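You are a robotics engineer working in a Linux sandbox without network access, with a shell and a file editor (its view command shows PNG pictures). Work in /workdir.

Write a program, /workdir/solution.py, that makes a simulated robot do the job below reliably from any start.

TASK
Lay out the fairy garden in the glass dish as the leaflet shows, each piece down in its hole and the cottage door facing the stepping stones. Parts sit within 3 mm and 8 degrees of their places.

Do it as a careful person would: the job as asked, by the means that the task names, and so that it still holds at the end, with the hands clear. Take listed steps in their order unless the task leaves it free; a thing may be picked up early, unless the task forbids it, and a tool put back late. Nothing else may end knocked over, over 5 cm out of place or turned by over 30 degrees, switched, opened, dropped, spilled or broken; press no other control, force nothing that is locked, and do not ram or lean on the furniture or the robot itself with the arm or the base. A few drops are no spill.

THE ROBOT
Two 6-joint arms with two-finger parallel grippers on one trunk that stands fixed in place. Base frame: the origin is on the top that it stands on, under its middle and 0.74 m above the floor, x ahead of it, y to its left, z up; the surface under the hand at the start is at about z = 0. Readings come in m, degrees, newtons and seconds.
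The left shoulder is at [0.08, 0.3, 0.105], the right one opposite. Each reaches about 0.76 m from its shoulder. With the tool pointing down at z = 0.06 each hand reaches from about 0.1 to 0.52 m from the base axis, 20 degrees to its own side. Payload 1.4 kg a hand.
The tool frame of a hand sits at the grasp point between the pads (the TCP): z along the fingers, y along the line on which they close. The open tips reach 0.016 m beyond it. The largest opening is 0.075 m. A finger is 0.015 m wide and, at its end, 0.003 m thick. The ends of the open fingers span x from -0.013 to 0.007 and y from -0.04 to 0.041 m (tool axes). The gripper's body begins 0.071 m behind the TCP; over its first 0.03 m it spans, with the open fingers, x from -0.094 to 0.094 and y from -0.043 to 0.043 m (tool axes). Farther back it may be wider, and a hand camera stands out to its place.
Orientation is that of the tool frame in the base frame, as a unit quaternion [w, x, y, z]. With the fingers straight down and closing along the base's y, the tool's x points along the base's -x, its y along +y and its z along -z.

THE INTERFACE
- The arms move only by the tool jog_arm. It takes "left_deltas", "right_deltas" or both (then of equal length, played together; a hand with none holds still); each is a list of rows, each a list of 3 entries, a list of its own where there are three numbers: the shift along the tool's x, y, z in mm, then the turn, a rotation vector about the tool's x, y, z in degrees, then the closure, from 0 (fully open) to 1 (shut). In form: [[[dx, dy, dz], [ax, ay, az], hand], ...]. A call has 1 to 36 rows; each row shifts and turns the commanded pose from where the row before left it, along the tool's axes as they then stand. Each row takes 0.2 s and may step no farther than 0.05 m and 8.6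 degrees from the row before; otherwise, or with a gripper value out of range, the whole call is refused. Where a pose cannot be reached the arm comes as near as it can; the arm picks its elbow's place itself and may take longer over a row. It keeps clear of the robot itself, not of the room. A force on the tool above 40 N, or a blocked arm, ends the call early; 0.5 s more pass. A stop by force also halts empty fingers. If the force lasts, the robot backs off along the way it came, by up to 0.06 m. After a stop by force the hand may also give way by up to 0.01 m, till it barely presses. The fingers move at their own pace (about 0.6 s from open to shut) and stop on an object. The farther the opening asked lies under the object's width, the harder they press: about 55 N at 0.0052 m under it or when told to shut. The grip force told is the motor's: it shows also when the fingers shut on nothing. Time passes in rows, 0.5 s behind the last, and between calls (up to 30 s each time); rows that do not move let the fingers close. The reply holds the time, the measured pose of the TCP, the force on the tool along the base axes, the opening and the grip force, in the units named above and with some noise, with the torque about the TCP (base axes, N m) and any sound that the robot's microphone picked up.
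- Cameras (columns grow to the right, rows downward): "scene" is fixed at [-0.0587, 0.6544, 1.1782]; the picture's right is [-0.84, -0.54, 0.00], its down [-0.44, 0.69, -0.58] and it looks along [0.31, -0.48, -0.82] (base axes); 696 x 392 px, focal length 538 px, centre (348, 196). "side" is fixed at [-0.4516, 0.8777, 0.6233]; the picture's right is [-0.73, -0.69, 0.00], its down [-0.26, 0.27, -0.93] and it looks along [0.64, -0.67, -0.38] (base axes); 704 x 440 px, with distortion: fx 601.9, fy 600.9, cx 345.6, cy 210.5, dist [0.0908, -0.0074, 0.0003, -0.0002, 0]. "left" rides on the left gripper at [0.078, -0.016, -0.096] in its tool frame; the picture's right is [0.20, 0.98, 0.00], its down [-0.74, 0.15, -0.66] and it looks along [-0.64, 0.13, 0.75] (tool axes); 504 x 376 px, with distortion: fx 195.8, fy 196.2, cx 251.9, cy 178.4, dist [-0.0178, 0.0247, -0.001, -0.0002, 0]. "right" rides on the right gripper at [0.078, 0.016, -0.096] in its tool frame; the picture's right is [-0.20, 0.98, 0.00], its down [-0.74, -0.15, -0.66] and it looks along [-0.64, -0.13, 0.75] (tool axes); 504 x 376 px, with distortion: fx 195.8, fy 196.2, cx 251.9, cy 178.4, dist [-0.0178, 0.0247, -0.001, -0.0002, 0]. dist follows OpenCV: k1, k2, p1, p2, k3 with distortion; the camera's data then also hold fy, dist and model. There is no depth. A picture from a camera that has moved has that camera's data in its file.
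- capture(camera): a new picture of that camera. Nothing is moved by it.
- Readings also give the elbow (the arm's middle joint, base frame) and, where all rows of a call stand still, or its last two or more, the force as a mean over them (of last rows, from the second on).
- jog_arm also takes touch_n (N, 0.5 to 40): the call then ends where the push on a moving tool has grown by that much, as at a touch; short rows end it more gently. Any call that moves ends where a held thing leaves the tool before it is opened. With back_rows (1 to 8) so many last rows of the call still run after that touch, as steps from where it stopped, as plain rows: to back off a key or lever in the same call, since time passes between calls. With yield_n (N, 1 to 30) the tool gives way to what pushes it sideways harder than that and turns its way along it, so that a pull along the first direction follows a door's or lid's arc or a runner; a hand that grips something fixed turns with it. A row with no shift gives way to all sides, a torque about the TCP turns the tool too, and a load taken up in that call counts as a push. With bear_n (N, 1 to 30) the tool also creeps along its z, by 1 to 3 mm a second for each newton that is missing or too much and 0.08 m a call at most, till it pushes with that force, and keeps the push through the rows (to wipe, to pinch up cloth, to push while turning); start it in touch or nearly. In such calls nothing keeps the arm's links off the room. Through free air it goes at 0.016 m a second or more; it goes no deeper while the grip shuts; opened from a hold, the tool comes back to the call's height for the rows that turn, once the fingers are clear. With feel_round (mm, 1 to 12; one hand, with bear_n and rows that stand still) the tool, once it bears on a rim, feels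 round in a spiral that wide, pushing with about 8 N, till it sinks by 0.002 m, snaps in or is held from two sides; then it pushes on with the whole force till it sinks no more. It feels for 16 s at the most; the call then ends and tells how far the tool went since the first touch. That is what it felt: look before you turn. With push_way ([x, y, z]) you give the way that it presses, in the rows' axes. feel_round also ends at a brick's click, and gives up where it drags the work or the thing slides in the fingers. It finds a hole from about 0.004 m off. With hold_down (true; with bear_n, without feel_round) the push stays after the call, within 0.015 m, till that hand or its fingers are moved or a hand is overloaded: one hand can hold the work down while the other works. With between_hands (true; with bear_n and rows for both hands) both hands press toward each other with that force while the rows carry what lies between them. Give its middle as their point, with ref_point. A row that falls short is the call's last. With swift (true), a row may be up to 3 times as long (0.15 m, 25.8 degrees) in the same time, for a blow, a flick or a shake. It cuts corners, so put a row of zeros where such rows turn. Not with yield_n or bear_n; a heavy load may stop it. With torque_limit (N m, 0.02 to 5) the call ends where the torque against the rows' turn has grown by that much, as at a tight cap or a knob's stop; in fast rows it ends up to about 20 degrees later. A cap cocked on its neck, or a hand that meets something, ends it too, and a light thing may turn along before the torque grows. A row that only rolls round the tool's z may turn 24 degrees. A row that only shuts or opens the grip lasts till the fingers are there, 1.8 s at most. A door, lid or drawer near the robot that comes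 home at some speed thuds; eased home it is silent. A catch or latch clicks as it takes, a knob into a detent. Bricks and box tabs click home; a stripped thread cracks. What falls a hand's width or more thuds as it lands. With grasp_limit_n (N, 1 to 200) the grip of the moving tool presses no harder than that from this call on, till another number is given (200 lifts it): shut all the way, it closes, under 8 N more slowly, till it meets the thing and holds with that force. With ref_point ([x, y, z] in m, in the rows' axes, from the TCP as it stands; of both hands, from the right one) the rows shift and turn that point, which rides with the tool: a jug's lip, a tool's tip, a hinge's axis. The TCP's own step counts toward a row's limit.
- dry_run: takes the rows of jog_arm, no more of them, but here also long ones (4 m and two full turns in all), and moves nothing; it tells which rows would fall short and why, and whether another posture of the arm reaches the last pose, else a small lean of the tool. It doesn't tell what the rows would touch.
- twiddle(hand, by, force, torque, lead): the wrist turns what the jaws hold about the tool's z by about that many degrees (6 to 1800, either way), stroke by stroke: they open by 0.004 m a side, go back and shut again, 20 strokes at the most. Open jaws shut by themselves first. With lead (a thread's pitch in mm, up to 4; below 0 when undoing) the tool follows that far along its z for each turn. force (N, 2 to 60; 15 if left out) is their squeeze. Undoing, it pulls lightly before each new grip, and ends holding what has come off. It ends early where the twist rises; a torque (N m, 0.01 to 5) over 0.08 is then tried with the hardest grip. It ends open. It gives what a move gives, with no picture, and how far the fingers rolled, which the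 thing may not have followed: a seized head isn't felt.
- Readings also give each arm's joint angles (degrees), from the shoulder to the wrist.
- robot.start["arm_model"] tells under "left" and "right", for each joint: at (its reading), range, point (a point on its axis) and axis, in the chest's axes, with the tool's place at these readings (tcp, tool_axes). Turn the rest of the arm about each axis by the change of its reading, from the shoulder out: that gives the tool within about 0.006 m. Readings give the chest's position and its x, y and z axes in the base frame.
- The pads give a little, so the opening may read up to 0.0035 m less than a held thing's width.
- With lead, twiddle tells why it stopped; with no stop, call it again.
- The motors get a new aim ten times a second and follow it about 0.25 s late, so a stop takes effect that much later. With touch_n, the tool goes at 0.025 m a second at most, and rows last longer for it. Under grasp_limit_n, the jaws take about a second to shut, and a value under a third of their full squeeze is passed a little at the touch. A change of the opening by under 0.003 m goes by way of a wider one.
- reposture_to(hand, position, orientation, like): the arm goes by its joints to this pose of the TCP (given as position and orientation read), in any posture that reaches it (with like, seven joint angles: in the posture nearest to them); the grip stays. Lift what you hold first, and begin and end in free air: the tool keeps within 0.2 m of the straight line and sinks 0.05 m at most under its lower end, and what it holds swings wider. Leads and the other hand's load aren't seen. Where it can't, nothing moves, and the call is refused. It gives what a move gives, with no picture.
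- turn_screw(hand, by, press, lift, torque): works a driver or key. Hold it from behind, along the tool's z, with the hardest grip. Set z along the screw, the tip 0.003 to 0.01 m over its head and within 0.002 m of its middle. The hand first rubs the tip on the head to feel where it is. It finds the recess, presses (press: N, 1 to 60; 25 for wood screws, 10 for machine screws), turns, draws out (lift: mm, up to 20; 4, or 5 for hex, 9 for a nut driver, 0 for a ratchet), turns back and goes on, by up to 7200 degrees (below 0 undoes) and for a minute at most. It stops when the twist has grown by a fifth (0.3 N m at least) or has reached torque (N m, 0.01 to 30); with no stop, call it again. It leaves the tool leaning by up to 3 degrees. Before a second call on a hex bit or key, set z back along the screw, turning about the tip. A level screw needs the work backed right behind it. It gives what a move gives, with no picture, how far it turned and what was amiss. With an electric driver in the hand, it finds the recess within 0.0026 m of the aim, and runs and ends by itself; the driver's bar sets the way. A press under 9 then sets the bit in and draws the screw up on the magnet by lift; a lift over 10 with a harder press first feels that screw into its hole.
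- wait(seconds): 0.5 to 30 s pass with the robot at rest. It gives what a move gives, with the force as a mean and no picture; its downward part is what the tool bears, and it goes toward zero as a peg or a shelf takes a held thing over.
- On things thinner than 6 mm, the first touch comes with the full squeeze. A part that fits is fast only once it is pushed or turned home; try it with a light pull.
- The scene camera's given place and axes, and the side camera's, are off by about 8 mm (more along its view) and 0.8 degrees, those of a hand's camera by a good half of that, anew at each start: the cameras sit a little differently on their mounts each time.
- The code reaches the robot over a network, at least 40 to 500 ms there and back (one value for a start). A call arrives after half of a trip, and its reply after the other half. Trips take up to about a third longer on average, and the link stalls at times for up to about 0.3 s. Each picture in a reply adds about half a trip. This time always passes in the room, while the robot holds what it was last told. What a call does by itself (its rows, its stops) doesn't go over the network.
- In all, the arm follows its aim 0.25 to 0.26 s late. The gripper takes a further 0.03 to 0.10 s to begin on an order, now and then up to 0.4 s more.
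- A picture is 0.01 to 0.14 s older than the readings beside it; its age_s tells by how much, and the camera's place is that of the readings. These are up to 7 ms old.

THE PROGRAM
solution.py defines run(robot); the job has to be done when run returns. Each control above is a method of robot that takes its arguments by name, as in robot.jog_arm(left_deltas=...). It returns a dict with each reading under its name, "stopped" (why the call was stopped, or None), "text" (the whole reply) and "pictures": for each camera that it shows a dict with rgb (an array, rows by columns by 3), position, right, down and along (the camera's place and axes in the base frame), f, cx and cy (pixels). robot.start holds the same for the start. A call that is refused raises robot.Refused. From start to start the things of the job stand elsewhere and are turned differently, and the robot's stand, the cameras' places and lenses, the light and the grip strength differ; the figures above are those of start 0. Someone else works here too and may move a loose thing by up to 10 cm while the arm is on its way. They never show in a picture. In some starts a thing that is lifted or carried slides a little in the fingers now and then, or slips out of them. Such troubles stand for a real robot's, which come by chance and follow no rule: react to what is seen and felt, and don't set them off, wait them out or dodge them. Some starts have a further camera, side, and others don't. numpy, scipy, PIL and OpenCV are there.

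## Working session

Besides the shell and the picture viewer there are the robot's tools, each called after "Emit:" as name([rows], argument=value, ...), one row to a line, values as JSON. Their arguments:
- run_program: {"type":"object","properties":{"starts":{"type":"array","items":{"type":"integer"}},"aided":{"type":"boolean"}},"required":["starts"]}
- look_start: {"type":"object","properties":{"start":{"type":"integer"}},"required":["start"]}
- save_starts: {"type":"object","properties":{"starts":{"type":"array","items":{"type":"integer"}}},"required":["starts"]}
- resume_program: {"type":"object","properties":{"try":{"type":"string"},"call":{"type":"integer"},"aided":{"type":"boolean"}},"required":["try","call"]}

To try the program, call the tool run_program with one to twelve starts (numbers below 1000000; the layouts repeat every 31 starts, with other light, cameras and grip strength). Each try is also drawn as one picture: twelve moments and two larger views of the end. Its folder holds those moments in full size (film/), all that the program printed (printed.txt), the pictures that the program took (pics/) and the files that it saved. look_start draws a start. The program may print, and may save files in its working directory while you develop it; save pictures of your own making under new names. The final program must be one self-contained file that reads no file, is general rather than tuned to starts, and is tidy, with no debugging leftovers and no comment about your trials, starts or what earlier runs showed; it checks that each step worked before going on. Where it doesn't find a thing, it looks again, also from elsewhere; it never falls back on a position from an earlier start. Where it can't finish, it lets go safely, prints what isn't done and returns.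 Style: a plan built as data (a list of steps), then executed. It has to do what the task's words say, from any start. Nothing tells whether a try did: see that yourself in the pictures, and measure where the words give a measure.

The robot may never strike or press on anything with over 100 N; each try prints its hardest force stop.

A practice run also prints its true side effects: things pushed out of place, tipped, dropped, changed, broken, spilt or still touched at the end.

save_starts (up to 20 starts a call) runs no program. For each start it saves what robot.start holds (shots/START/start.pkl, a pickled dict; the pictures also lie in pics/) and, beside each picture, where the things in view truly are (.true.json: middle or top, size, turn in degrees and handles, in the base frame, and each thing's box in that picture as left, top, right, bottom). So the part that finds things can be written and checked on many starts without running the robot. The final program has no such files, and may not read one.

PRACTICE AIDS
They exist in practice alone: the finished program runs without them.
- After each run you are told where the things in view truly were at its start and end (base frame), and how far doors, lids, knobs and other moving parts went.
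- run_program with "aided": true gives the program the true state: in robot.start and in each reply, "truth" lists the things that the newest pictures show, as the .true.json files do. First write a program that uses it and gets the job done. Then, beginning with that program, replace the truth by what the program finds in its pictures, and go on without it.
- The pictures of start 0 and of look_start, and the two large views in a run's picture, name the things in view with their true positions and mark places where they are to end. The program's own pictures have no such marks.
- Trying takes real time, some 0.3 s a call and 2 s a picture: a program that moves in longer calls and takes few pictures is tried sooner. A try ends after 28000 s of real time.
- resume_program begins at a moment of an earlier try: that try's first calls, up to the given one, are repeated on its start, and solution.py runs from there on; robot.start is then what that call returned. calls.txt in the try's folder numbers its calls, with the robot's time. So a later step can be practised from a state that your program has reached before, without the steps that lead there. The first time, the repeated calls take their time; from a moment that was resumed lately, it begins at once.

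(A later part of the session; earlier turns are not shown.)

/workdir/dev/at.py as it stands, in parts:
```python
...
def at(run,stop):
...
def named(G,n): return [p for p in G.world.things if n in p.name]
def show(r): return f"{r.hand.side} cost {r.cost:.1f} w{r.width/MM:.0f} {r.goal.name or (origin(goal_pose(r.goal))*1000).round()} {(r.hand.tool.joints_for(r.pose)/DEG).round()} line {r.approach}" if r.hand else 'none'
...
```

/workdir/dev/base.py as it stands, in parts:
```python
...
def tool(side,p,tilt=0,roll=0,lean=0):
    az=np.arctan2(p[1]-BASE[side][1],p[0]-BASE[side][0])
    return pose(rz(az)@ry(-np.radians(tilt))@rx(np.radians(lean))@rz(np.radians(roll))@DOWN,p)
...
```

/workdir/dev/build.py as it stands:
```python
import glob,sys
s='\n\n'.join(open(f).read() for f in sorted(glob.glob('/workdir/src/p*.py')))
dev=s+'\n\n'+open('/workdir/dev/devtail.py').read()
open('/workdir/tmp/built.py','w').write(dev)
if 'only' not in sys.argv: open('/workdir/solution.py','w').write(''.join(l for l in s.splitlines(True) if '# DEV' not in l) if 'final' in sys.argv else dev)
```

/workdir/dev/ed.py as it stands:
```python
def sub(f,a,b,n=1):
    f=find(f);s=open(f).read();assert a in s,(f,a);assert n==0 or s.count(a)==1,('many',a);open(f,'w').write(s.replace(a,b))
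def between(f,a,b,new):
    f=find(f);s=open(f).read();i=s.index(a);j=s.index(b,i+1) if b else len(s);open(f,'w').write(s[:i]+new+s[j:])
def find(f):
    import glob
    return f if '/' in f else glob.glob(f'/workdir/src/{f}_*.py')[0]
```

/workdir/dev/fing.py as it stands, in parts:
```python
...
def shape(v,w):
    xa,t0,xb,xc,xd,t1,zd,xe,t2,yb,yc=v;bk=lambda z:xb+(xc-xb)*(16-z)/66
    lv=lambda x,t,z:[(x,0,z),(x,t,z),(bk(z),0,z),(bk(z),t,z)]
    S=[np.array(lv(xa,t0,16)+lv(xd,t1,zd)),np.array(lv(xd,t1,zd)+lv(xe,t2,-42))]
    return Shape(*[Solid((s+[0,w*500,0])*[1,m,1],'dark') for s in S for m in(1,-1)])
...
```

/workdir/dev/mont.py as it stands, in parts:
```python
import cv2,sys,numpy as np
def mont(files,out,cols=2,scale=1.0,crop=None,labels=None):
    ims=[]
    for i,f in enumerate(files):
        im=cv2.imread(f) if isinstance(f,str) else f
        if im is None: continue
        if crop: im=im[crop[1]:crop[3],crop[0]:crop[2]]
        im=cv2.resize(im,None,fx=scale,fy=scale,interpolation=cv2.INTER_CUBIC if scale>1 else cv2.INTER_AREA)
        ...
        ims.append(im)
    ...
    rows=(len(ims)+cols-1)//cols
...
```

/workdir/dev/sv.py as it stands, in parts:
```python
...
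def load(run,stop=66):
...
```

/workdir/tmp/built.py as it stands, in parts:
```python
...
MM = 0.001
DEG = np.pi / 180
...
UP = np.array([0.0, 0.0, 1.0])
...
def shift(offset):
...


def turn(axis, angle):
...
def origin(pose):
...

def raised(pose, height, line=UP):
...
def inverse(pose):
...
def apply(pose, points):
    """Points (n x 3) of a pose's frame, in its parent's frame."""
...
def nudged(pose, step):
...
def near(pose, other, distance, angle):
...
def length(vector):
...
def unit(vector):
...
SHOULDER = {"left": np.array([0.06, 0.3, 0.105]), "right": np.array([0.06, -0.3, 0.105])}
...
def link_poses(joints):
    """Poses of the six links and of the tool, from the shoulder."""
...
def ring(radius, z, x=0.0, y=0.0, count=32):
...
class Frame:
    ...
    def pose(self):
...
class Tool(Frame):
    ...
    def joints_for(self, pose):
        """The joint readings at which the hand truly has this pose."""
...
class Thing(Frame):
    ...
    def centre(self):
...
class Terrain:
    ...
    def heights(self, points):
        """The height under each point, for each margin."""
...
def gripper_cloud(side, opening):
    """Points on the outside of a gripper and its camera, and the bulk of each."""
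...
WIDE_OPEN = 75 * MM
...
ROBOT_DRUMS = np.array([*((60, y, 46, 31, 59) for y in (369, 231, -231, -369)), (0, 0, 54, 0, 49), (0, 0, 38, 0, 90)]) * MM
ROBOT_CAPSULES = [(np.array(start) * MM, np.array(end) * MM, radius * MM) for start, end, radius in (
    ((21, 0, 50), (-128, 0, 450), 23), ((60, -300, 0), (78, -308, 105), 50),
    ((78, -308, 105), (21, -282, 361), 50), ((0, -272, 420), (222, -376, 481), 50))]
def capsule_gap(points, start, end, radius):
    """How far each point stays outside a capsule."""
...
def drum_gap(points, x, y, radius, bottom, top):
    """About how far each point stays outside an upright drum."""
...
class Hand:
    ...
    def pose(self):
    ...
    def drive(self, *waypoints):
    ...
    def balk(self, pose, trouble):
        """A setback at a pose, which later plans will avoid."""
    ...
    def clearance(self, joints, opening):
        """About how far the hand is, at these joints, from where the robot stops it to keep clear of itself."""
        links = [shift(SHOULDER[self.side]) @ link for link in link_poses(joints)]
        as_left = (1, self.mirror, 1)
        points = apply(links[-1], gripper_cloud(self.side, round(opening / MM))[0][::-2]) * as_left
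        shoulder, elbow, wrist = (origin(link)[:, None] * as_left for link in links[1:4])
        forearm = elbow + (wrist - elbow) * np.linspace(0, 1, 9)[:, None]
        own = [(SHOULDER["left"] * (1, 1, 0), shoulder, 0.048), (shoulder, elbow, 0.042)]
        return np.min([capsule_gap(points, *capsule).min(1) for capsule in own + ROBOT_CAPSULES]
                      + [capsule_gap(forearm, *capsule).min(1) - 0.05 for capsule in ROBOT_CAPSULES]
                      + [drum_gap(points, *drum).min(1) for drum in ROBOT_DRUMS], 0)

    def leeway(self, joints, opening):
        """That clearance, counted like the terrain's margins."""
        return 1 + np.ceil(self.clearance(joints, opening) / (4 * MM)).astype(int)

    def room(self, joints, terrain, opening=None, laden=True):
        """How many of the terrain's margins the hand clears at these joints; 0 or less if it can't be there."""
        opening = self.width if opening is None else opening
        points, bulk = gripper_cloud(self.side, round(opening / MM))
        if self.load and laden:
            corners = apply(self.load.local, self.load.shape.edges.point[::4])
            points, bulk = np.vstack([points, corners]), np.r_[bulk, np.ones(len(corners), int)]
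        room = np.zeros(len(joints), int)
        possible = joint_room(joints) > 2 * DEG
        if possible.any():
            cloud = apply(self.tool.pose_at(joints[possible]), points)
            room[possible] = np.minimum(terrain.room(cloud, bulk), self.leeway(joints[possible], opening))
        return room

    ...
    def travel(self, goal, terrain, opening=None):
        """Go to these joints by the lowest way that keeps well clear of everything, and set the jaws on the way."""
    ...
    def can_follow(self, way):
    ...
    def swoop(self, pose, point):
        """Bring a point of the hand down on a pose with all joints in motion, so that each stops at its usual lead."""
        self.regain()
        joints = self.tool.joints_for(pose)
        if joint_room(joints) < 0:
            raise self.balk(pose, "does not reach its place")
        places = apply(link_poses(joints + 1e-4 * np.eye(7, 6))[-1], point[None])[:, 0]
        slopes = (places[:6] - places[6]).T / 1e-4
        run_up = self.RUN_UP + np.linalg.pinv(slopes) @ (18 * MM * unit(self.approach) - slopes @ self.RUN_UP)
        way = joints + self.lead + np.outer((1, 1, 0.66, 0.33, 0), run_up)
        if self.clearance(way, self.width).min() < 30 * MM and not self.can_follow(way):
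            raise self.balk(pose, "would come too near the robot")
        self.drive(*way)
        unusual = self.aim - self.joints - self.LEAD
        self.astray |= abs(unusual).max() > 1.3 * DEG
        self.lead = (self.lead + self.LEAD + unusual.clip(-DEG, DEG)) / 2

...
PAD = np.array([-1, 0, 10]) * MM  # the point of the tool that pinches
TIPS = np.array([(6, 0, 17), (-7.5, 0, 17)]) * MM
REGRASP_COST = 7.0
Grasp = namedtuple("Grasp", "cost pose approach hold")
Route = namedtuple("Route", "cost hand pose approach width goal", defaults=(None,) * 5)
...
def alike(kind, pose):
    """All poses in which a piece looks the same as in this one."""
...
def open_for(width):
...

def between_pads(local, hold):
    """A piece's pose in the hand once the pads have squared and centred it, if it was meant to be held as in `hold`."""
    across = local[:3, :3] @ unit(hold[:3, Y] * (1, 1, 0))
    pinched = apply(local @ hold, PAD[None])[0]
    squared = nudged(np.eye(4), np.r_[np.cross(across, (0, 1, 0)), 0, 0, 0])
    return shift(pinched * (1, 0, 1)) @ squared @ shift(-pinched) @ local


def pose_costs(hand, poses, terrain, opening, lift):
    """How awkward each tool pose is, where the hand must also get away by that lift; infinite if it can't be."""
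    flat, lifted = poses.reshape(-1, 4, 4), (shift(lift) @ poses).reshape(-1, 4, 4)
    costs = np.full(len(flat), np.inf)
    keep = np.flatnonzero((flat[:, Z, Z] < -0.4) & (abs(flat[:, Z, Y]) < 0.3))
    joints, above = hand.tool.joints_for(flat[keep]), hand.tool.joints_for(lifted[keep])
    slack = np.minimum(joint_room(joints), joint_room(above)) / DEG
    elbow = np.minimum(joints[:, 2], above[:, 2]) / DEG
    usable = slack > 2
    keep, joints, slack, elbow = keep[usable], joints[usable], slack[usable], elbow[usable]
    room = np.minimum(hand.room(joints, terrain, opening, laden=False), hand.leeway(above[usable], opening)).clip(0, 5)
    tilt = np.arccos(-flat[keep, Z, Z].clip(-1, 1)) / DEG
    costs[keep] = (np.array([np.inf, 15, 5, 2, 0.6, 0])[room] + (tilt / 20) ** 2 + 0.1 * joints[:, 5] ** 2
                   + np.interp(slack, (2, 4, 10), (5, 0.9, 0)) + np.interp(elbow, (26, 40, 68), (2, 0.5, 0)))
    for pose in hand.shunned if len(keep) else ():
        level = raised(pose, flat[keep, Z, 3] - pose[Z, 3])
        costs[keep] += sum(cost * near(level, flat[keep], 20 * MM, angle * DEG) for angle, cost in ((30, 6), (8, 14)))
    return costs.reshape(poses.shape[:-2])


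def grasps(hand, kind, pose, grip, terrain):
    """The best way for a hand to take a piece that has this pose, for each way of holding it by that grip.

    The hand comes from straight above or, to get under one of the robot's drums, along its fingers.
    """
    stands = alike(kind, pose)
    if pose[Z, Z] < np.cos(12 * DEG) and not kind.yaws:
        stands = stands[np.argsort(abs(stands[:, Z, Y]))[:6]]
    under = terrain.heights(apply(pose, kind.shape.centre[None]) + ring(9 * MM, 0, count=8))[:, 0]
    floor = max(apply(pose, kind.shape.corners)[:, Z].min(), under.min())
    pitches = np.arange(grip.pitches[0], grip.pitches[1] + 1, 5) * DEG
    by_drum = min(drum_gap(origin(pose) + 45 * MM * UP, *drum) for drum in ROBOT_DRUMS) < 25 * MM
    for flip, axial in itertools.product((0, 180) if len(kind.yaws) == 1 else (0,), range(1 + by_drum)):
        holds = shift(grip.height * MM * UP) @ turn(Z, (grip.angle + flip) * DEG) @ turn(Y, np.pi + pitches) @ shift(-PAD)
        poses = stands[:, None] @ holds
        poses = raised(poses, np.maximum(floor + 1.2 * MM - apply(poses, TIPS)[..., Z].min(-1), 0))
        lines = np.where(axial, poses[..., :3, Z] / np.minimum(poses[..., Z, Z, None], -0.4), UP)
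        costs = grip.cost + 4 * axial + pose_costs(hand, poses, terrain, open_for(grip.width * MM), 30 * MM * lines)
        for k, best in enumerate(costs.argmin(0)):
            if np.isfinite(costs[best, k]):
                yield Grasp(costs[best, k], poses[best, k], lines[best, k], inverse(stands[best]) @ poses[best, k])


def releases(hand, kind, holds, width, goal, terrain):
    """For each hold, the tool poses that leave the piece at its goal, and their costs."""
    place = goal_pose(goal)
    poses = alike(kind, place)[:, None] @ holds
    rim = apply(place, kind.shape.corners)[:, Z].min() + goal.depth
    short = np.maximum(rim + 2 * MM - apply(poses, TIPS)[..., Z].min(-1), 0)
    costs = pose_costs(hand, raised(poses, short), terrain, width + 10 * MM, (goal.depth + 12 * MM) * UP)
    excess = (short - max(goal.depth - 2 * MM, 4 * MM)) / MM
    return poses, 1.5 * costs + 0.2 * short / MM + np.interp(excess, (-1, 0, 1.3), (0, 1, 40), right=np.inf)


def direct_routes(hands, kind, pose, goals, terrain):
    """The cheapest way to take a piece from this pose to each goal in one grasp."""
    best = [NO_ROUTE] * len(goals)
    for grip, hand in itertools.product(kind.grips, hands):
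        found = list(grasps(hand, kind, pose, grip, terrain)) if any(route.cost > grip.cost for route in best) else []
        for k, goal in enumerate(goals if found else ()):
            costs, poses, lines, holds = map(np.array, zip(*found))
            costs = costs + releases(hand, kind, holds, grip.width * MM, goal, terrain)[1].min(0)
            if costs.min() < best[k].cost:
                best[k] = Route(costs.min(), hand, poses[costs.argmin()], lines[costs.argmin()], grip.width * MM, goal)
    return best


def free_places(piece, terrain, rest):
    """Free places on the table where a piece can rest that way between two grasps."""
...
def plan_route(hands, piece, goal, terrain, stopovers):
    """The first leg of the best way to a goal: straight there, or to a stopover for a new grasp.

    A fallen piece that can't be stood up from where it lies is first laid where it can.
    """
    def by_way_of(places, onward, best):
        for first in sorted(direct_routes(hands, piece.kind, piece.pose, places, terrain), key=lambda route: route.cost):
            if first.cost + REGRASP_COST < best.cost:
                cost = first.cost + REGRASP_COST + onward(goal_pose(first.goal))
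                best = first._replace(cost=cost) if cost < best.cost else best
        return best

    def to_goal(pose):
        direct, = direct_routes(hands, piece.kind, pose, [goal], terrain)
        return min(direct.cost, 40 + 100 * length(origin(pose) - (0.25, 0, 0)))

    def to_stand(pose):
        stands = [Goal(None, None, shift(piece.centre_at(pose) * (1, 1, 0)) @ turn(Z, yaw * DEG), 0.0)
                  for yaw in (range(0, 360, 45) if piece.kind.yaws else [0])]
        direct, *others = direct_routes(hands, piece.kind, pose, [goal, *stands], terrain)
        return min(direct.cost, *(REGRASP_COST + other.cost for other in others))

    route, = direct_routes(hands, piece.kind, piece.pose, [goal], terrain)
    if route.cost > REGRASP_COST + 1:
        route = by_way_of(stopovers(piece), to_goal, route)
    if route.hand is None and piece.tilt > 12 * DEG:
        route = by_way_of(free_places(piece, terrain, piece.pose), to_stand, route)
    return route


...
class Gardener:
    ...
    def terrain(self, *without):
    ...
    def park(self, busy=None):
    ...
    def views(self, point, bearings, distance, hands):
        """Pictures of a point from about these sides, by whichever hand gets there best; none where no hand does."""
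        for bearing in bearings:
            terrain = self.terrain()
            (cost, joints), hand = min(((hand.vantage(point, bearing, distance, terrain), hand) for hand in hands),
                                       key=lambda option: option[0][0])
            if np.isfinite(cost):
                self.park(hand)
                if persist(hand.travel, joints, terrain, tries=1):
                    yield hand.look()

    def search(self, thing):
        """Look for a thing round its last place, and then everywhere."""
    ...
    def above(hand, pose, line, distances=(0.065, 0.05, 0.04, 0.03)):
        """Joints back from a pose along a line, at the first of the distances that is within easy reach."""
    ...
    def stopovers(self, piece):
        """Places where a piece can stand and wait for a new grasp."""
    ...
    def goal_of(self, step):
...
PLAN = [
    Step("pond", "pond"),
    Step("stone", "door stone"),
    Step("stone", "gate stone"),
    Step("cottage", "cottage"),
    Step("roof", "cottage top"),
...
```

```bash
cd /workdir/dev && python build.py && cat > g9.py <<'E'
from core import *
import re,collections
D=pickle.load(open('/workdir/runs/028_start5/probe.pkl','rb'))
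R=collections.defaultdict(list)
for side,aside,pitch,yaw,b,j,op,c,t in D:
    m=re.search(r'fall short: row ([\d, ]+) \(row (\d+).*short by ([\d.]+)',t)
    s='ok' if not m else ('--' if m[2]!='8' else '-%d'%(float(m[3])*1000))
    R[side,aside,pitch].append((yaw,b,f'{s}({c*1000:.0f})'))
for k,v in R.items(): print(k,' | '.join(f'{y}: '+' '.join(s for yy,b,s in v if yy==y) for y in dict.fromkeys(a for a,_,_ in v)))
E
python g9.py
```

```text
('right', 0, 15) 336: --(-24) --(-24) --(-24) | 348: --(-10) --(-12) --(-13) | 0: --(-4) --(-4) --(-3) | 12: --(-8) --(-4) --(-1) | 24: --(-13) --(-11) --(-9) | 36: --(-18) --(-17) --(-15)
('right', 0, 20) 336: --(-25) --(-23) --(-21) | 348: --(-14) --(-14) --(-14) | 0: --(-4) --(-3) --(-5) | 12: --(-4) --(0) --(1) | 24: --(-11) --(-8) --(-5) | 36: --(-17) --(-15) --(-13)
('right', 0, 25) 336: --(-22) --(-19) --(-16) | 348: --(-16) --(-15) --(-14) | 0: --(-6) --(-7) --(-7) | 12: --(-1) --(0) --(1) | 24: --(-8) --(-5) --(-1) | 36: --(-15) --(-13) --(-11)
('right', 0, 30) 336: --(-18) --(-15) -26(-11) | 348: --(-15) --(-14) --(-11) | 0: --(-9) --(-9) --(-8) | 12: --(-1) --(-2) --(-3) | 24: --(-4) --(-1) --(1) | 36: --(-13) --(-11) --(-8)
('right', 0, 35) 336: -28(-13) -22(-9) -15(-6) | 348: --(-13) -27(-11) -22(-8) | 0: --(-10) --(-9) --(-8) | 12: --(-5) --(-5) --(-5) | 24: --(-1) --(0) --(-1) | 36: --(-10) --(-8) --(-5)
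('right', 0, 40) 336: -16(-8) -8(-4) ok(-0) | 348: -25(-10) -17(-7) -10(-4) | 0: --(-10) -27(-8) -21(-6) | 12: --(-7) --(-7) --(-6) | 24: --(-3) --(-4) --(-4) | 36: --(-7) --(-5) --(-3)
('right', -10, 15) 336: --(-15) --(-15) --(-15) | 348: --(-1) --(-2) --(-3) | 0: --(-2) --(3) --(6) | 12: -26(-8) -21(-5) -14(-1) | 24: --(-13) --(-11) --(-9) | 36: --(-16) --(-16) --(-15)
('right', -10, 20) 336: --(-16) --(-15) --(-13) | 348: --(-4) --(-5) --(-5) | 0: --(-1) --(4) --(5) | 12: -19(-4) -12(-0) -4(4) | 24: --(-11) -26(-8) -22(-6) | 36: --(-16) --(-15) --(-14)
('right', -10, 25) 336: --(-15) --(-13) --(-10) | 348: --(-6) --(-6) --(-5) | 0: --(1) --(2) --(2) | 12: -9(-1) ok(3) ok(7) | 24: -25(-8) -20(-5) -14(-2) | 36: --(-15) --(-13) --(-11)
('right', -10, 30) 336: --(-12) -28(-9) -22(-6) | 348: --(-7) --(-6) -25(-4) | 0: --(0) --(0) -26(0) | 12: -27(1) -25(4) -22(6) | 24: -16(-4) -10(-1) -3(2) | 36: --(-13) -25(-11) -22(-8)
('right', -10, 35) 336: -23(-8) -15(-5) -8(-2) | 348: -27(-6) -21(-4) -14(-2) | 0: -28(-2) -24(-1) -17(0) | 12: -27(2) -24(4) -19(4) | 24: -7(-1) ok(2) -17(5) | 36: -23(-10) -19(-8) -13(-5)
('right', -10, 40) 336: -11(-4) ok(-1) ok(2) | 348: -16(-4) -8(-2) ok(1) | 0: -21(-2) -15(-1) -7(1) | 12: -25(1) -20(1) -13(2) | 24: --(1) -26(4) -21(4) | 36: --(-8) --(-5) --(-3)
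('right', -20, 15) 336: --(-5) --(-5) --(-5) | 348: --(-1) --(4) --(6) | 0: -5(-3) ok(2) ok(6) | 12: -19(-8) -13(-5) -5(-1) | 24: --(-14) -26(-12) -21(-9) | 36: --(-16) --(-16) --(-16)
('right', -20, 20) 336: --(-6) --(-6) --(-5) | 348: --(1) --(4) -26(4) | 0: ok(-1) ok(3) ok(6) | 12: -10(-4) ok(-0) ok(4) | 24: -24(-11) -19(-9) -14(-6) | 36: --(-16) --(-15) --(-14)
('right', -20, 25) 336: --(-6) --(-5) -26(-3) | 348: -29(2) -25(3) -20(3) | 0: ok(1) ok(5) ok(7) | 12: ok(-1) ok(3) ok(7) | 24: -16(-8) -11(-5) -3(-2) | 36: --(-15) -25(-13) -21(-11)
('right', -20, 30) 336: -27(-5) -20(-3) -13(-0) | 348: -23(2) -16(3) -9(4) | 0: ok(2) ok(6) ok(8) | 12: ok(0) ok(4) ok(7) | 24: -5(-5) ok(-1) ok(2) | 36: -22(-13) -17(-11) -12(-9)
('right', -20, 35) 336: -15(-2) -7(0) ok(3) | 348: -12(2) -5(3) ok(5) | 0: ok(4) ok(7) ok(8) | 12: ok(2) ok(5) ok(8) | 24: ok(-1) ok(1) ok(5) | 36: -14(-11) -8(-8) -3(-5)
('right', -20, 40) 336: ok(1) ok(3) ok(6) | 348: ok(3) ok(5) ok(7) | 0: ok(5) ok(7) ok(8) | 12: ok(3) ok(6) ok(9) | 24: ok(1) ok(4) ok(7) | 36: ok(-8) ok(-5) ok(-3)
('left', 0, -40) 252: -15(-10) -15(-10) -15(-11) | 264: -5(-9) -9(-10) -12(-10) | 276: --(8) ok(13) ok(18) | 288: --(4) --(9) --(13)
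('left', 0, -35) 252: -7(3) -7(3) -7(3) | 264: ok(4) ok(4) ok(4) | 276: --(6) --(11) ok(15) | 288: --(2) --(7) --(12)
('left', 0, -30) 252: ok(1) ok(6) ok(11) | 264: --(5) --(10) ok(14) | 276: --(3) --(8) --(12) | 288: --(0) --(5) --(10)
('left', 0, 0) 132: --(0) --(5) --(9) | 144: --(-1) --(-1) --(3) | 156: --(-2) --(-0) --(-0)
('left', 0, 10) 132: --(3) --(8) --(12) | 144: --(-0) --(2) --(5) | 156: --(-1) --(1) --(1)
('left', 0, 20) 120: --(4) --(8) --(12) | 132: --(1) --(5) --(8) | 144: --(-0) --(2) --(5) | 156: --(-2) --(0) --(3)
('left', 0, 30) 120: --(1) --(5) --(9) | 132: --(-2) --(2) --(6) | 144: --(-3) --(-0) --(3) | 156: --(-3) --(-1) --(1)
```

```bash
cd /workdir/dev && cat > g10.py <<'E'
from core import *
import re,collections
D=pickle.load(open('/workdir/runs/028_start5/probe.pkl','rb'))
def parts(side,j,op):
    links=[shift(SHOULDER[side])@l for l in link_poses(j[None])];m=(1,1 if side=='left' else -1,1)
    loc=gripper_cloud(side,round(op/MM))[0];P=apply(links[-1],loc)*m
    sh,el,wr=(origin(l)[:,None]*m for l in links[1:4])
    o={}
    for n,g in (('base',capsule_gap(P,SHOULDER['left']*(1,1,0),sh,.048)),('up',capsule_gap(P,sh,el,.042)),('drum',np.min([drum_gap(P,*d) for d in ROBOT_DRUMS],0)),('caps',np.min([capsule_gap(P,*c) for c in ROBOT_CAPSULES],0))):
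        o[n]=f'{g.min()*1000:.0f}@{(loc[g.argmin()]*1000).round().astype(int).tolist()}'
    return ' '.join(k+' '+v for k,v in o.items())
for side,aside,pitch,yaw,b,j,op,c,t in D:
    if b==5 and (side=='right' and c>0 and pitch in(20,30,40) or side=='left' and pitch in (-40,-30,10,30)):
        m=re.search(r'fall short: row ([\d, ]+) \(row \d+: (.*?); short by ([\d.]+).*?degrees; (.*)',t)
        print(side[0],aside,pitch,yaw,parts(side,j,op),'|',(m[1].replace(', ',''),m[3],m[4][-52:-28] if 'turned' in m[4] else m[4][:22]) if m else 'OK')
E
python g10.py
```

```text
r 0 20 12 base -8@[35, 32, -82] up -2@[35, 32, -82] drum 2@[6, 17, -8] caps 312@[6, 50, -68] | ('78', '0.028', 'ed by [7.0, 13.0, -4.0] ')
r -10 20 0 base -4@[62, 32, -82] up 2@[62, 32, -82] drum 2@[6, 27, -8] caps 328@[6, 52, -68] | ('78', '0.014', 'd by [10.0, 11.0, -4.0] ')
r -10 30 0 base 1@[62, 32, -82] up 0@[94, 32, -112] drum 5@[6, 27, -8] caps 330@[6, 52, -68] | ('78', '0.004', 'ed by [9.0, 11.0, -5.0] ')
r -10 30 12 base 2@[62, 32, -82] up 6@[62, 32, -82] drum 4@[6, 27, -8] caps 320@[6, 52, -68] | ('8', '0.025', 'ed by [7.0, 12.0, -5.0] ')
r -10 40 12 base 6@[62, 32, -82] up 1@[94, 32, -112] drum 6@[6, 27, -8] caps 320@[6, 52, -68] | ('8', '0.02', 'ed by [-3.0, 15.0, 0.0] ')
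r -10 40 24 base 4@[7, 46, -44] up 5@[94, 32, -112] drum 5@[6, 27, -8] caps 307@[-44, 52, -68] | ('8', '0.026', 'ed by [3.0, 13.0, -7.0] ')
r -20 20 348 base -0@[62, 32, -82] up 4@[94, 32, -112] drum 4@[6, 37, -8] caps 334@[94, 32, -82] | ('78', '0.004', 'ed by [12.0, 8.0, -4.0] ')
r -20 20 0 base 5@[62, 32, -82] up 11@[62, 32, -82] drum 2@[6, 37, -8] caps 328@[6, 62, -68] | OK
r -20 30 348 base 5@[94, 32, -82] up 2@[94, 32, -82] drum 6@[6, 37, -8] caps 339@[7, 56, -44] | ('8', '0.016', 'ned by [3.0, 15.0, 0.0] ')
r -20 30 0 base 9@[62, 32, -82] up 9@[94, 32, -112] drum 4@[6, 37, -8] caps 330@[6, 62, -68] | OK
r -20 30 12 base 7@[7, 56, -44] up 16@[62, 32, -82] drum 4@[6, 37, -8] caps 320@[6, 62, -68] | OK
r -20 40 336 base 11@[94, 32, -82] up -3@[94, 32, -82] drum 9@[6, 37, -8] caps 345@[7, 38, 16] | OK
r -20 40 348 base 13@[94, 32, -82] up 1@[94, 32, -82] drum 8@[6, 37, -8] caps 342@[7, 56, -44] | OK
r -20 40 0 base 15@[94, 32, -82] up 7@[94, 32, -112] drum 6@[6, 37, -8] caps 332@[7, 56, -44] | OK
r -20 40 12 base 12@[6, 53, -34] up 10@[94, 32, -112] drum 5@[6, 37, -8] caps 320@[6, 62, -68] | OK
r -20 40 24 base 4@[7, 56, -44] up 13@[94, 32, -112] drum 5@[6, 37, -8] caps 307@[-44, 62, -68] | OK
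l 0 -40 252 base 20@[94, -32, -112] up 40@[94, -32, -112] drum -10@[94, 0, -112] caps 29@[-94, 10, -68] | ('8', '0.015', 'ed by [13.0, 4.0, -6.0] ')
l 0 -40 264 base 22@[94, 0, -112] up 41@[94, 0, -112] drum -10@[94, 0, -112] caps 31@[-94, 10, -68] | ('8', '0.009', 'ed by [12.0, 7.0, -6.0] ')
l 0 -40 276 base 39@[94, 0, -112] up 55@[94, 0, -112] drum 13@[-43, -17, -24] caps 29@[-94, -10, -68] | OK
l 0 -40 288 base 66@[94, 0, -112] up 74@[6, 50, -110] drum 9@[-34, -24, -14] caps 23@[-94, -30, -68] | ('345', '0.01', 'another posture of the')
l 0 -30 252 base 22@[94, -32, -112] up 30@[94, -32, -112] drum -10@[94, 0, -82] caps 11@[-94, 10, -68] | OK
l 0 -30 264 base 24@[94, 0, -112] up 32@[94, 0, -112] drum -1@[94, 0, -82] caps 13@[-94, 10, -68] | ('5', '0.02', 'another posture of the')
l 0 -30 276 base 40@[94, 0, -112] up 47@[94, 0, -112] drum 8@[-34, -17, -14] caps 11@[-94, -10, -68] | ('3456', '0.007', 'another posture of the')
l 0 -30 288 base 65@[94, 0, -112] up 72@[94, 0, -112] drum 4@[-34, -24, -14] caps 5@[-94, -30, -68] | ('34567', '0.011', 'another posture of the')
l 0 10 132 base 75@[-94, -50, -110] up 81@[-94, -50, -110] drum 8@[6, 29, -24] caps 28@[62, 0, -82] | ('45678', '0.015', 'another posture of the')
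l 0 10 144 base 96@[-69, -50, -68] up 102@[-69, -50, -68] drum 2@[6, 29, -24] caps 30@[6, 50, -110] | ('45678', '0.016', 'no clear posture reach')
l 0 10 156 base 112@[-44, -50, -68] up 118@[-44, -50, -68] drum -1@[6, 24, -14] caps 18@[6, 50, -110] | ('45678', '0.015', 'no clear posture reach')
l 0 30 120 base 48@[-94, -50, -110] up 55@[-94, -50, -110] drum 5@[7, 18, 16] caps 25@[94, 0, -82] | ('345678', '0.012', 'another posture of the')
l 0 30 132 base 76@[-69, -50, -110] up 82@[-69, -50, -110] drum 2@[7, 18, 16] caps 31@[94, 0, -82] | ('345678', '0.014', 'another posture of the')
l 0 30 144 base 100@[-44, -50, -110] up 106@[-44, -50, -110] drum -0@[7, 18, 16] caps 38@[94, 0, -82] | ('345678', '0.014', 'no clear posture reach')
l 0 30 156 base 117@[-19, -50, -68] up 118@[6, -50, -110] drum -1@[6, 19, 12] caps 38@[6, 21, 0] | ('345678', '0.012', 'no clear posture reach')
```

```bash
cd /workdir/dev && python - <<'E'
from ed import *
between('p7','def between_pads','def pose_costs','''def between_pads(local, hold):
    """A piece's pose in the hand once the pads have squared and centred it, if it was meant to be held as in `hold`."""
    normal, pad = unit(hold[:3, Y] * (1, 1, 0)), apply(hold, PAD[None])
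    pinched = apply(local, pad - pad @ normal * normal)[0]
    squared = nudged(np.eye(4), np.r_[np.cross(local[:3, :3] @ normal, (0, 1, 0)), 0, 0, 0])
    return shift(pinched * (1, 0, 1)) @ squared @ shift(-pinched) @ local


''')
sub('p7','''        level = raised(pose, flat[keep, Z, 3] - pose[Z, 3])
        costs[keep] += sum(cost * near(level, flat[keep], 20 * MM, angle * DEG) for angle, cost in ((30, 6), (8, 14)))
''','''        rise = flat[keep, Z, 3] - pose[Z, 3]
        for angle, cost in ((30, 6), (8, 14)):
            costs[keep] += cost * near(raised(pose, rise), flat[keep], 12 * MM + 0.7 * abs(rise), angle * DEG)
''')
between('p7','def grasps','def releases','''def grasps(hand, kind, pose, grip, terrain, knacks):
    """The best way for a hand to take a piece that has this pose, for each way of holding it by that grip."""
    stands = alike(kind, pose)
    if pose[Z, Z] < np.cos(12 * DEG) and not kind.yaws:
        stands = stands[np.argsort(abs(stands[:, Z, Y]))[:6]]
    under = terrain.heights(apply(pose, kind.shape.centre[None]) + ring(9 * MM, 0, count=8))[:, 0]
    floor = max(apply(pose, kind.shape.corners)[:, Z].min(), under.min())
    pitches, width = np.arange(grip.pitches[0], grip.pitches[1] + 1, 5) * DEG, grip.width * MM
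    slides = pose[Z, 3] + pose[Z, Z] * grip.height * MM < 20 * MM
    for flip, (axial, edge, side) in itertools.product((0, 180) if len(kind.yaws) == 1 else (0,), knacks):
        holds = (shift(grip.height * MM * UP) @ turn(Z, (grip.angle + flip) * DEG) @ turn(Y, np.pi + pitches)
                 @ shift((4.5 * MM * edge, 0, 0) - PAD))
        aside = np.array([0, side * slides * (WIDE_OPEN - open_for(width)) / 2, 0])
        poses = stands[:, None] @ holds @ shift(aside)
        poses = raised(poses, np.maximum(floor + 1.2 * MM - apply(poses, TIPS)[..., Z].min(-1), 0))
        lines = np.where(axial, poses[..., :3, Z] / np.minimum(poses[..., Z, Z, None], -0.4), UP)
        costs = (grip.cost + 3 * (axial + abs(edge) + abs(side))
                 + pose_costs(hand, poses, terrain, open_for(width + 2 * length(aside)), 30 * MM * lines))
        for k, best in enumerate(costs.argmin(0)):
            if np.isfinite(costs[best, k]):
                hold = inverse(stands[best]) @ poses[best, k] @ shift(-aside)
                yield Grasp(costs[best, k], poses[best, k], lines[best, k], hold)


''')
sub('p7','def direct_routes(hands, kind, pose, goals, terrain):','def direct_routes(hands, kind, pose, goals, terrain, knacks=KNACKS[:1]):')
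sub('p7','''        found = list(grasps(hand, kind, pose, grip, terrain)) if any(route.cost > grip.cost for route in best) else []
''','''        promising = any(route.cost > grip.cost for route in best)
        found = list(grasps(hand, kind, pose, grip, terrain, knacks)) if promising else []
''')
sub('p7','''Grasp = namedtuple''','''# Ways to get at a piece in a tight spot, the plain one first: coming along the fingers and not from above; pinching
# with an edge of the pads; standing to one side, so that the nearer finger slides the piece out as it closes.
KNACKS = tuple(itertools.product((0, 1), (0, -1, 1), (0, -1, 1)))
Grasp = namedtuple''')
sub('p7','''        for first in sorted(direct_routes(hands, piece.kind, piece.pose, places, terrain), key=lambda route: route.cost):
''','''        firsts = direct_routes(hands, piece.kind, piece.pose, places, terrain, knacks)
        for first in sorted(firsts, key=lambda route: route.cost):
''')
between('p7','    route, = direct_routes(hands, piece.kind, piece.pose, [goal], terrain)',None,'''    for knacks in (KNACKS[:1], KNACKS):
        route, = direct_routes(hands, piece.kind, piece.pose, [goal], terrain, knacks)
        if route.cost > REGRASP_COST + 1:
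            route = by_way_of(stopovers(piece), to_goal, route)
        if route.hand is None and piece.tilt > 12 * DEG:
            route = by_way_of(free_places(piece, terrain, piece.pose), to_stand, route)
        if route.cost < 18:
            break
    return route
''')
sub('p8','''        self.park(hand)
        hand.travel(self.above(hand, route.pose, line), self.terrain(), open_for(route.width))
''','''        opening = open_for(route.width + 2 * abs(inverse(hold)[Y, 3]))
        self.park(hand)
        hand.travel(self.above(hand, route.pose, line), self.terrain(), opening)
''')
sub('p6','''        points = apply(links[-1], gripper_cloud(self.side, round(opening / MM))[0][::-2]) * as_left
''','''        points, bulk = gripper_cloud(self.side, round(opening / MM))
        points = apply(links[-1], np.vstack([points[bulk < 2][1::2], points[bulk == 2]])) * as_left
''')
sub('p6','shoulder, 0.048)','shoulder, 0.05)')
between('p6','        run_up = self.RUN_UP + np','        self.drive(*way)\n        unusual','''        for swing in (self.RUN_UP, self.RUN_UP / 3, 0 * self.RUN_UP):
            run_up = swing + np.linalg.pinv(slopes) @ (18 * MM * unit(self.approach) - slopes @ swing)
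            way = joints + self.lead + np.outer((1, 1, 0.66, 0.33, 0), run_up)
            if self.clearance(way, self.width).min() > 30 * MM or self.can_follow(way):
                break
        else:
            raise self.balk(pose, "would come too near the robot")
''')
E
cat > g5.py <<'E'
from at import *
G=at('027_start5',216)
p=named(G,'chimney')[0];h=G.hands[1];h.shunned=[]
st=[s for s in PLAN if s.piece=='chimney'][0]
for k in (1,0):
  h=G.hands[k]
  if k==0: p.local=shift((-.010,.074,0))
  T=G.terrain(p)
  for g in sorted(grasps(h,p.kind,p.pose,p.kind.grips[0],T,KNACKS),key=lambda g:g.cost)[:6]:
    j=h.tool.joints_for(g.pose);o=origin(inverse(g.pose)@p.pose@shift(.014*UP))
    js=h.tool.joints_for(raised(g.pose,np.array([0,.007,.02,.04]),unit(g.approach)))
    print('%.1f'%g.cost,'tilt %.0f'%(np.arccos(-g.pose[2,2])/DEG),o*1000,g.approach,(j/DEG).round(),h.clearance(js,open_for(.014+2*abs(o[1])))*1000)
  t=time.time();print(show(plan_route(G.hands,p,G.goal_of(st),T,G.stopovers)),time.time()-t)
G=at('027_start13',321)
p=named(G,'cottage')[0];print(p.known,p.centre,p.tilt/DEG)
t=time.time();print(show(plan_route(G.hands,p,G.goal_of(PLAN[3]),G.terrain(p),G.stopovers)),time.time()-t)
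E
python g5.py
```

```text
13.3 tilt 30 [-1. 22. 10.] [0.57 0.12 1.  ] [-22.  -1. 144.  61.  17. -31.] [0.15 1.07 1.63 7.97]
15.6 tilt 25 [ 3.5 22.  10. ] [0.46 0.09 1.  ] [-23.  -6. 145.  60.  15. -33.] [2.15 2.15 3.95 9.37]
16.3 tilt 30 [ 3.5 22.  10. ] [0.57 0.12 1.  ] [-21.   0. 143.  61.  16. -30.] [ 4.09  3.44  5.57 11.92]
22.6 tilt 25 [-1. 22. 10.] [0.46 0.09 1.  ] [-24.  -7. 145.  60.  15. -34.] [-1.54 -0.21 -0.21  5.21]
24.1 tilt 35 [-1. 22. 10.] [0.69 0.14 1.  ] [-20.   5. 142.  62.  18. -28.] [ 1.68  2.07  3.29 10.51]
25.0 tilt 40 [-1. 22. 10.] [0.77 0.34 1.  ] [-10.   8. 144.  62.  21. -28.] [-0.18  1.68  2.43 10.54]
right cost 19.1 w14 roof peg [-22.  -1. 144.  61.  17. -31.] line [0.57 0.12 1.  ] 4.167304039001465
2.8 tilt 10 [-1. -0. 10.] [0. 0. 1.] [-121.   -9.  139.   50.  -10.  109.] [4.12 4.16 4.47 4.73]
5.7 tilt 10 [ 3.5  0.  10. ] [0. 0. 1.] [-122.  -10.  139.   50.  -10.  108.] [7.54 7.65 7.76 7.95]
5.8 tilt 15 [-1.  0. 10.] [0. 0. 1.] [-125.   -4.  136.   51.  -15.   93.] [0.36 0.41 1.13 6.23]
5.8 tilt 10 [-1. -0. 10.] [-0.12  0.13  1.  ] [-121.   -9.  139.   50.  -10.  109.] [4.12 5.14 7.05 9.82]
5.9 tilt 15 [ 3.5 -0.  10. ] [0. 0. 1.] [-126.  -10.  141.   48.  -15.  105.] [6.17 6.22 6.33 6.51]
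6.2 tilt 10 [-1. 22. 10.] [0. 0. 1.] [-119.  -15.  143.   51.  -10.  111.] [5.2  5.24 5.51 5.75]
left cost 6.1 w14 roof peg [-121.   -9.  139.   50.  -10.  109.] line [0. 0. 1.] 0.19636964797973633
False [ 0.3 -0.4  0.0] 89.46728998463664
right cost 88.3 w44 [ 221.0 -168.0   18.0] [  7.0  -7.0 141.0  46.0  22.0 -88.0] line [0.0 0.0 1.0] 1.6293559074401855
```

```bash
cd /workdir/dev && python - <<'E'
from ed import *
sub('p6','1 + np.ceil(self.clearance','1 + np.round(self.clearance')
E
python g5.py | grep cost; cat mc.py mcr; python build.py
```

```text
right cost 27.6 w14 roof peg [-24.  -7. 145.  60.  15. -34.] line [0.46 0.09 1.  ] 4.673102855682373
left cost 9.1 w14 roof peg [-121.   -9.  139.   50.  -10.  109.] line [0. 0. 1.] 0.9087269306182861
right cost 88.3 w44 [ 221. -168.   18.] [  7.  -7. 141.  46.  22. -88.] line [0. 0. 1.] 1.6469719409942627
from feas import *
import core,__main__
from at import show
for k,v in vars(core).items(): setattr(__main__,k,v) if isinstance(v,type) else 0
def world(run):
    W=pickle.load(open(f'/workdir/tmp/W_{run}.pkl','rb'))
    for t in W.things: t.kind=KINDS[t.name]
    r=R();r.start=pickle.load(open(f'/workdir/shots/{run.split("start")[1]}/start.pkl','rb'));G=Gardener(r,PLAN);G.world=W
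    for h,t in zip(G.hands,[f for f in W.belief.frames if isinstance(f,Tool)]): h.tool=t;h.world=W
    return G
def case(seed):
    rng=np.random.default_rng(seed);run='027_start%d'%rng.choice([5,13,14,15,16,17,18,21]);G=world(run);W=G.world;k=rng.integers(14)
    for st in PLAN[:k]: g=G.goal_of(st);G.piece_for(st).put(g.local,np.zeros(6),g.base,g)
    p,goal=G.piece_for(PLAN[k]),G.goal_of(PLAN[k]);T=Terrain(W,[p]);tips=[(0,0),*p.kind.tips,*p.kind.tips]
    if 'toad' in p.name: tips=[(0,77)]
    if p.name in('pond','stone'): tips=[(0,0)]*4+[(0,90)]
    x,y=tips[rng.integers(len(tips))];a=p.centre
    while 1:
        c=(a+(origin(goal_pose(goal))-a)*rng.random()+rng.normal(size=3)*.035)*(1,1,0)
        rest=turn(Z,rng.uniform(0,7))@turn(X,x*DEG)@turn(Y,y*DEG);rest=shift(c-p.centre_at(rest))@rest
        pts=apply(rest,np.vstack([p.shape.corners,p.shape.edges.point]));s=W.support(pts,p)
        if s.min()<s.max() or c[0]<0: continue
        if (T.heights(pts)[:,0]>s[0]+.003).any(): continue
        p.put(raised(rest,s[0]-pts[:,2].min()),np.zeros(6));return G,p,goal,f"{seed} {run[9:]} {p.name} {x},{y} at {(p.centre*1000).round()} z-axis {p.pose[:3,2].round(1)}"
def play(G,p,goal):
    txt=''
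    for k in range(8):
        try: q,ro=G.next_move(p,goal)
        except Setback: return txt+'FAIL'
        txt+=(q.name[:3] if q is not p else '')+f"{ro.hand.side[0].upper()}{np.arccos(-ro.pose[2,2]*.99999)/DEG:.0f}w{ro.width/MM:.0f}({ro.cost:.0f}) ";q.put(goal_pose(ro.goal),np.zeros(6))
        if ro.goal is goal: return txt
    return txt+'LOOP'
if __name__=='__main__':
  for seed in map(int,sys.argv[1:]):
    G,p,goal,s=case(seed);t=time.time();print(s,play(G,p,goal),round(time.time()-t),'s',flush=True)
#!/bin/bash
cd /workdir/dev
(timeout 560 python mc.py $(echo $@ | tr ' ' '\n' | sed -n '1~2p') > ../tmp/f0.txt & timeout 560 python mc.py $(echo $@ | tr ' ' '\n' | sed -n '2~2p') > ../tmp/f1.txt; wait); sort -n ../tmp/f[01].txt | sed -E 's/ +/ /g; s/\. / /g; s/\.\]/]/g'
```

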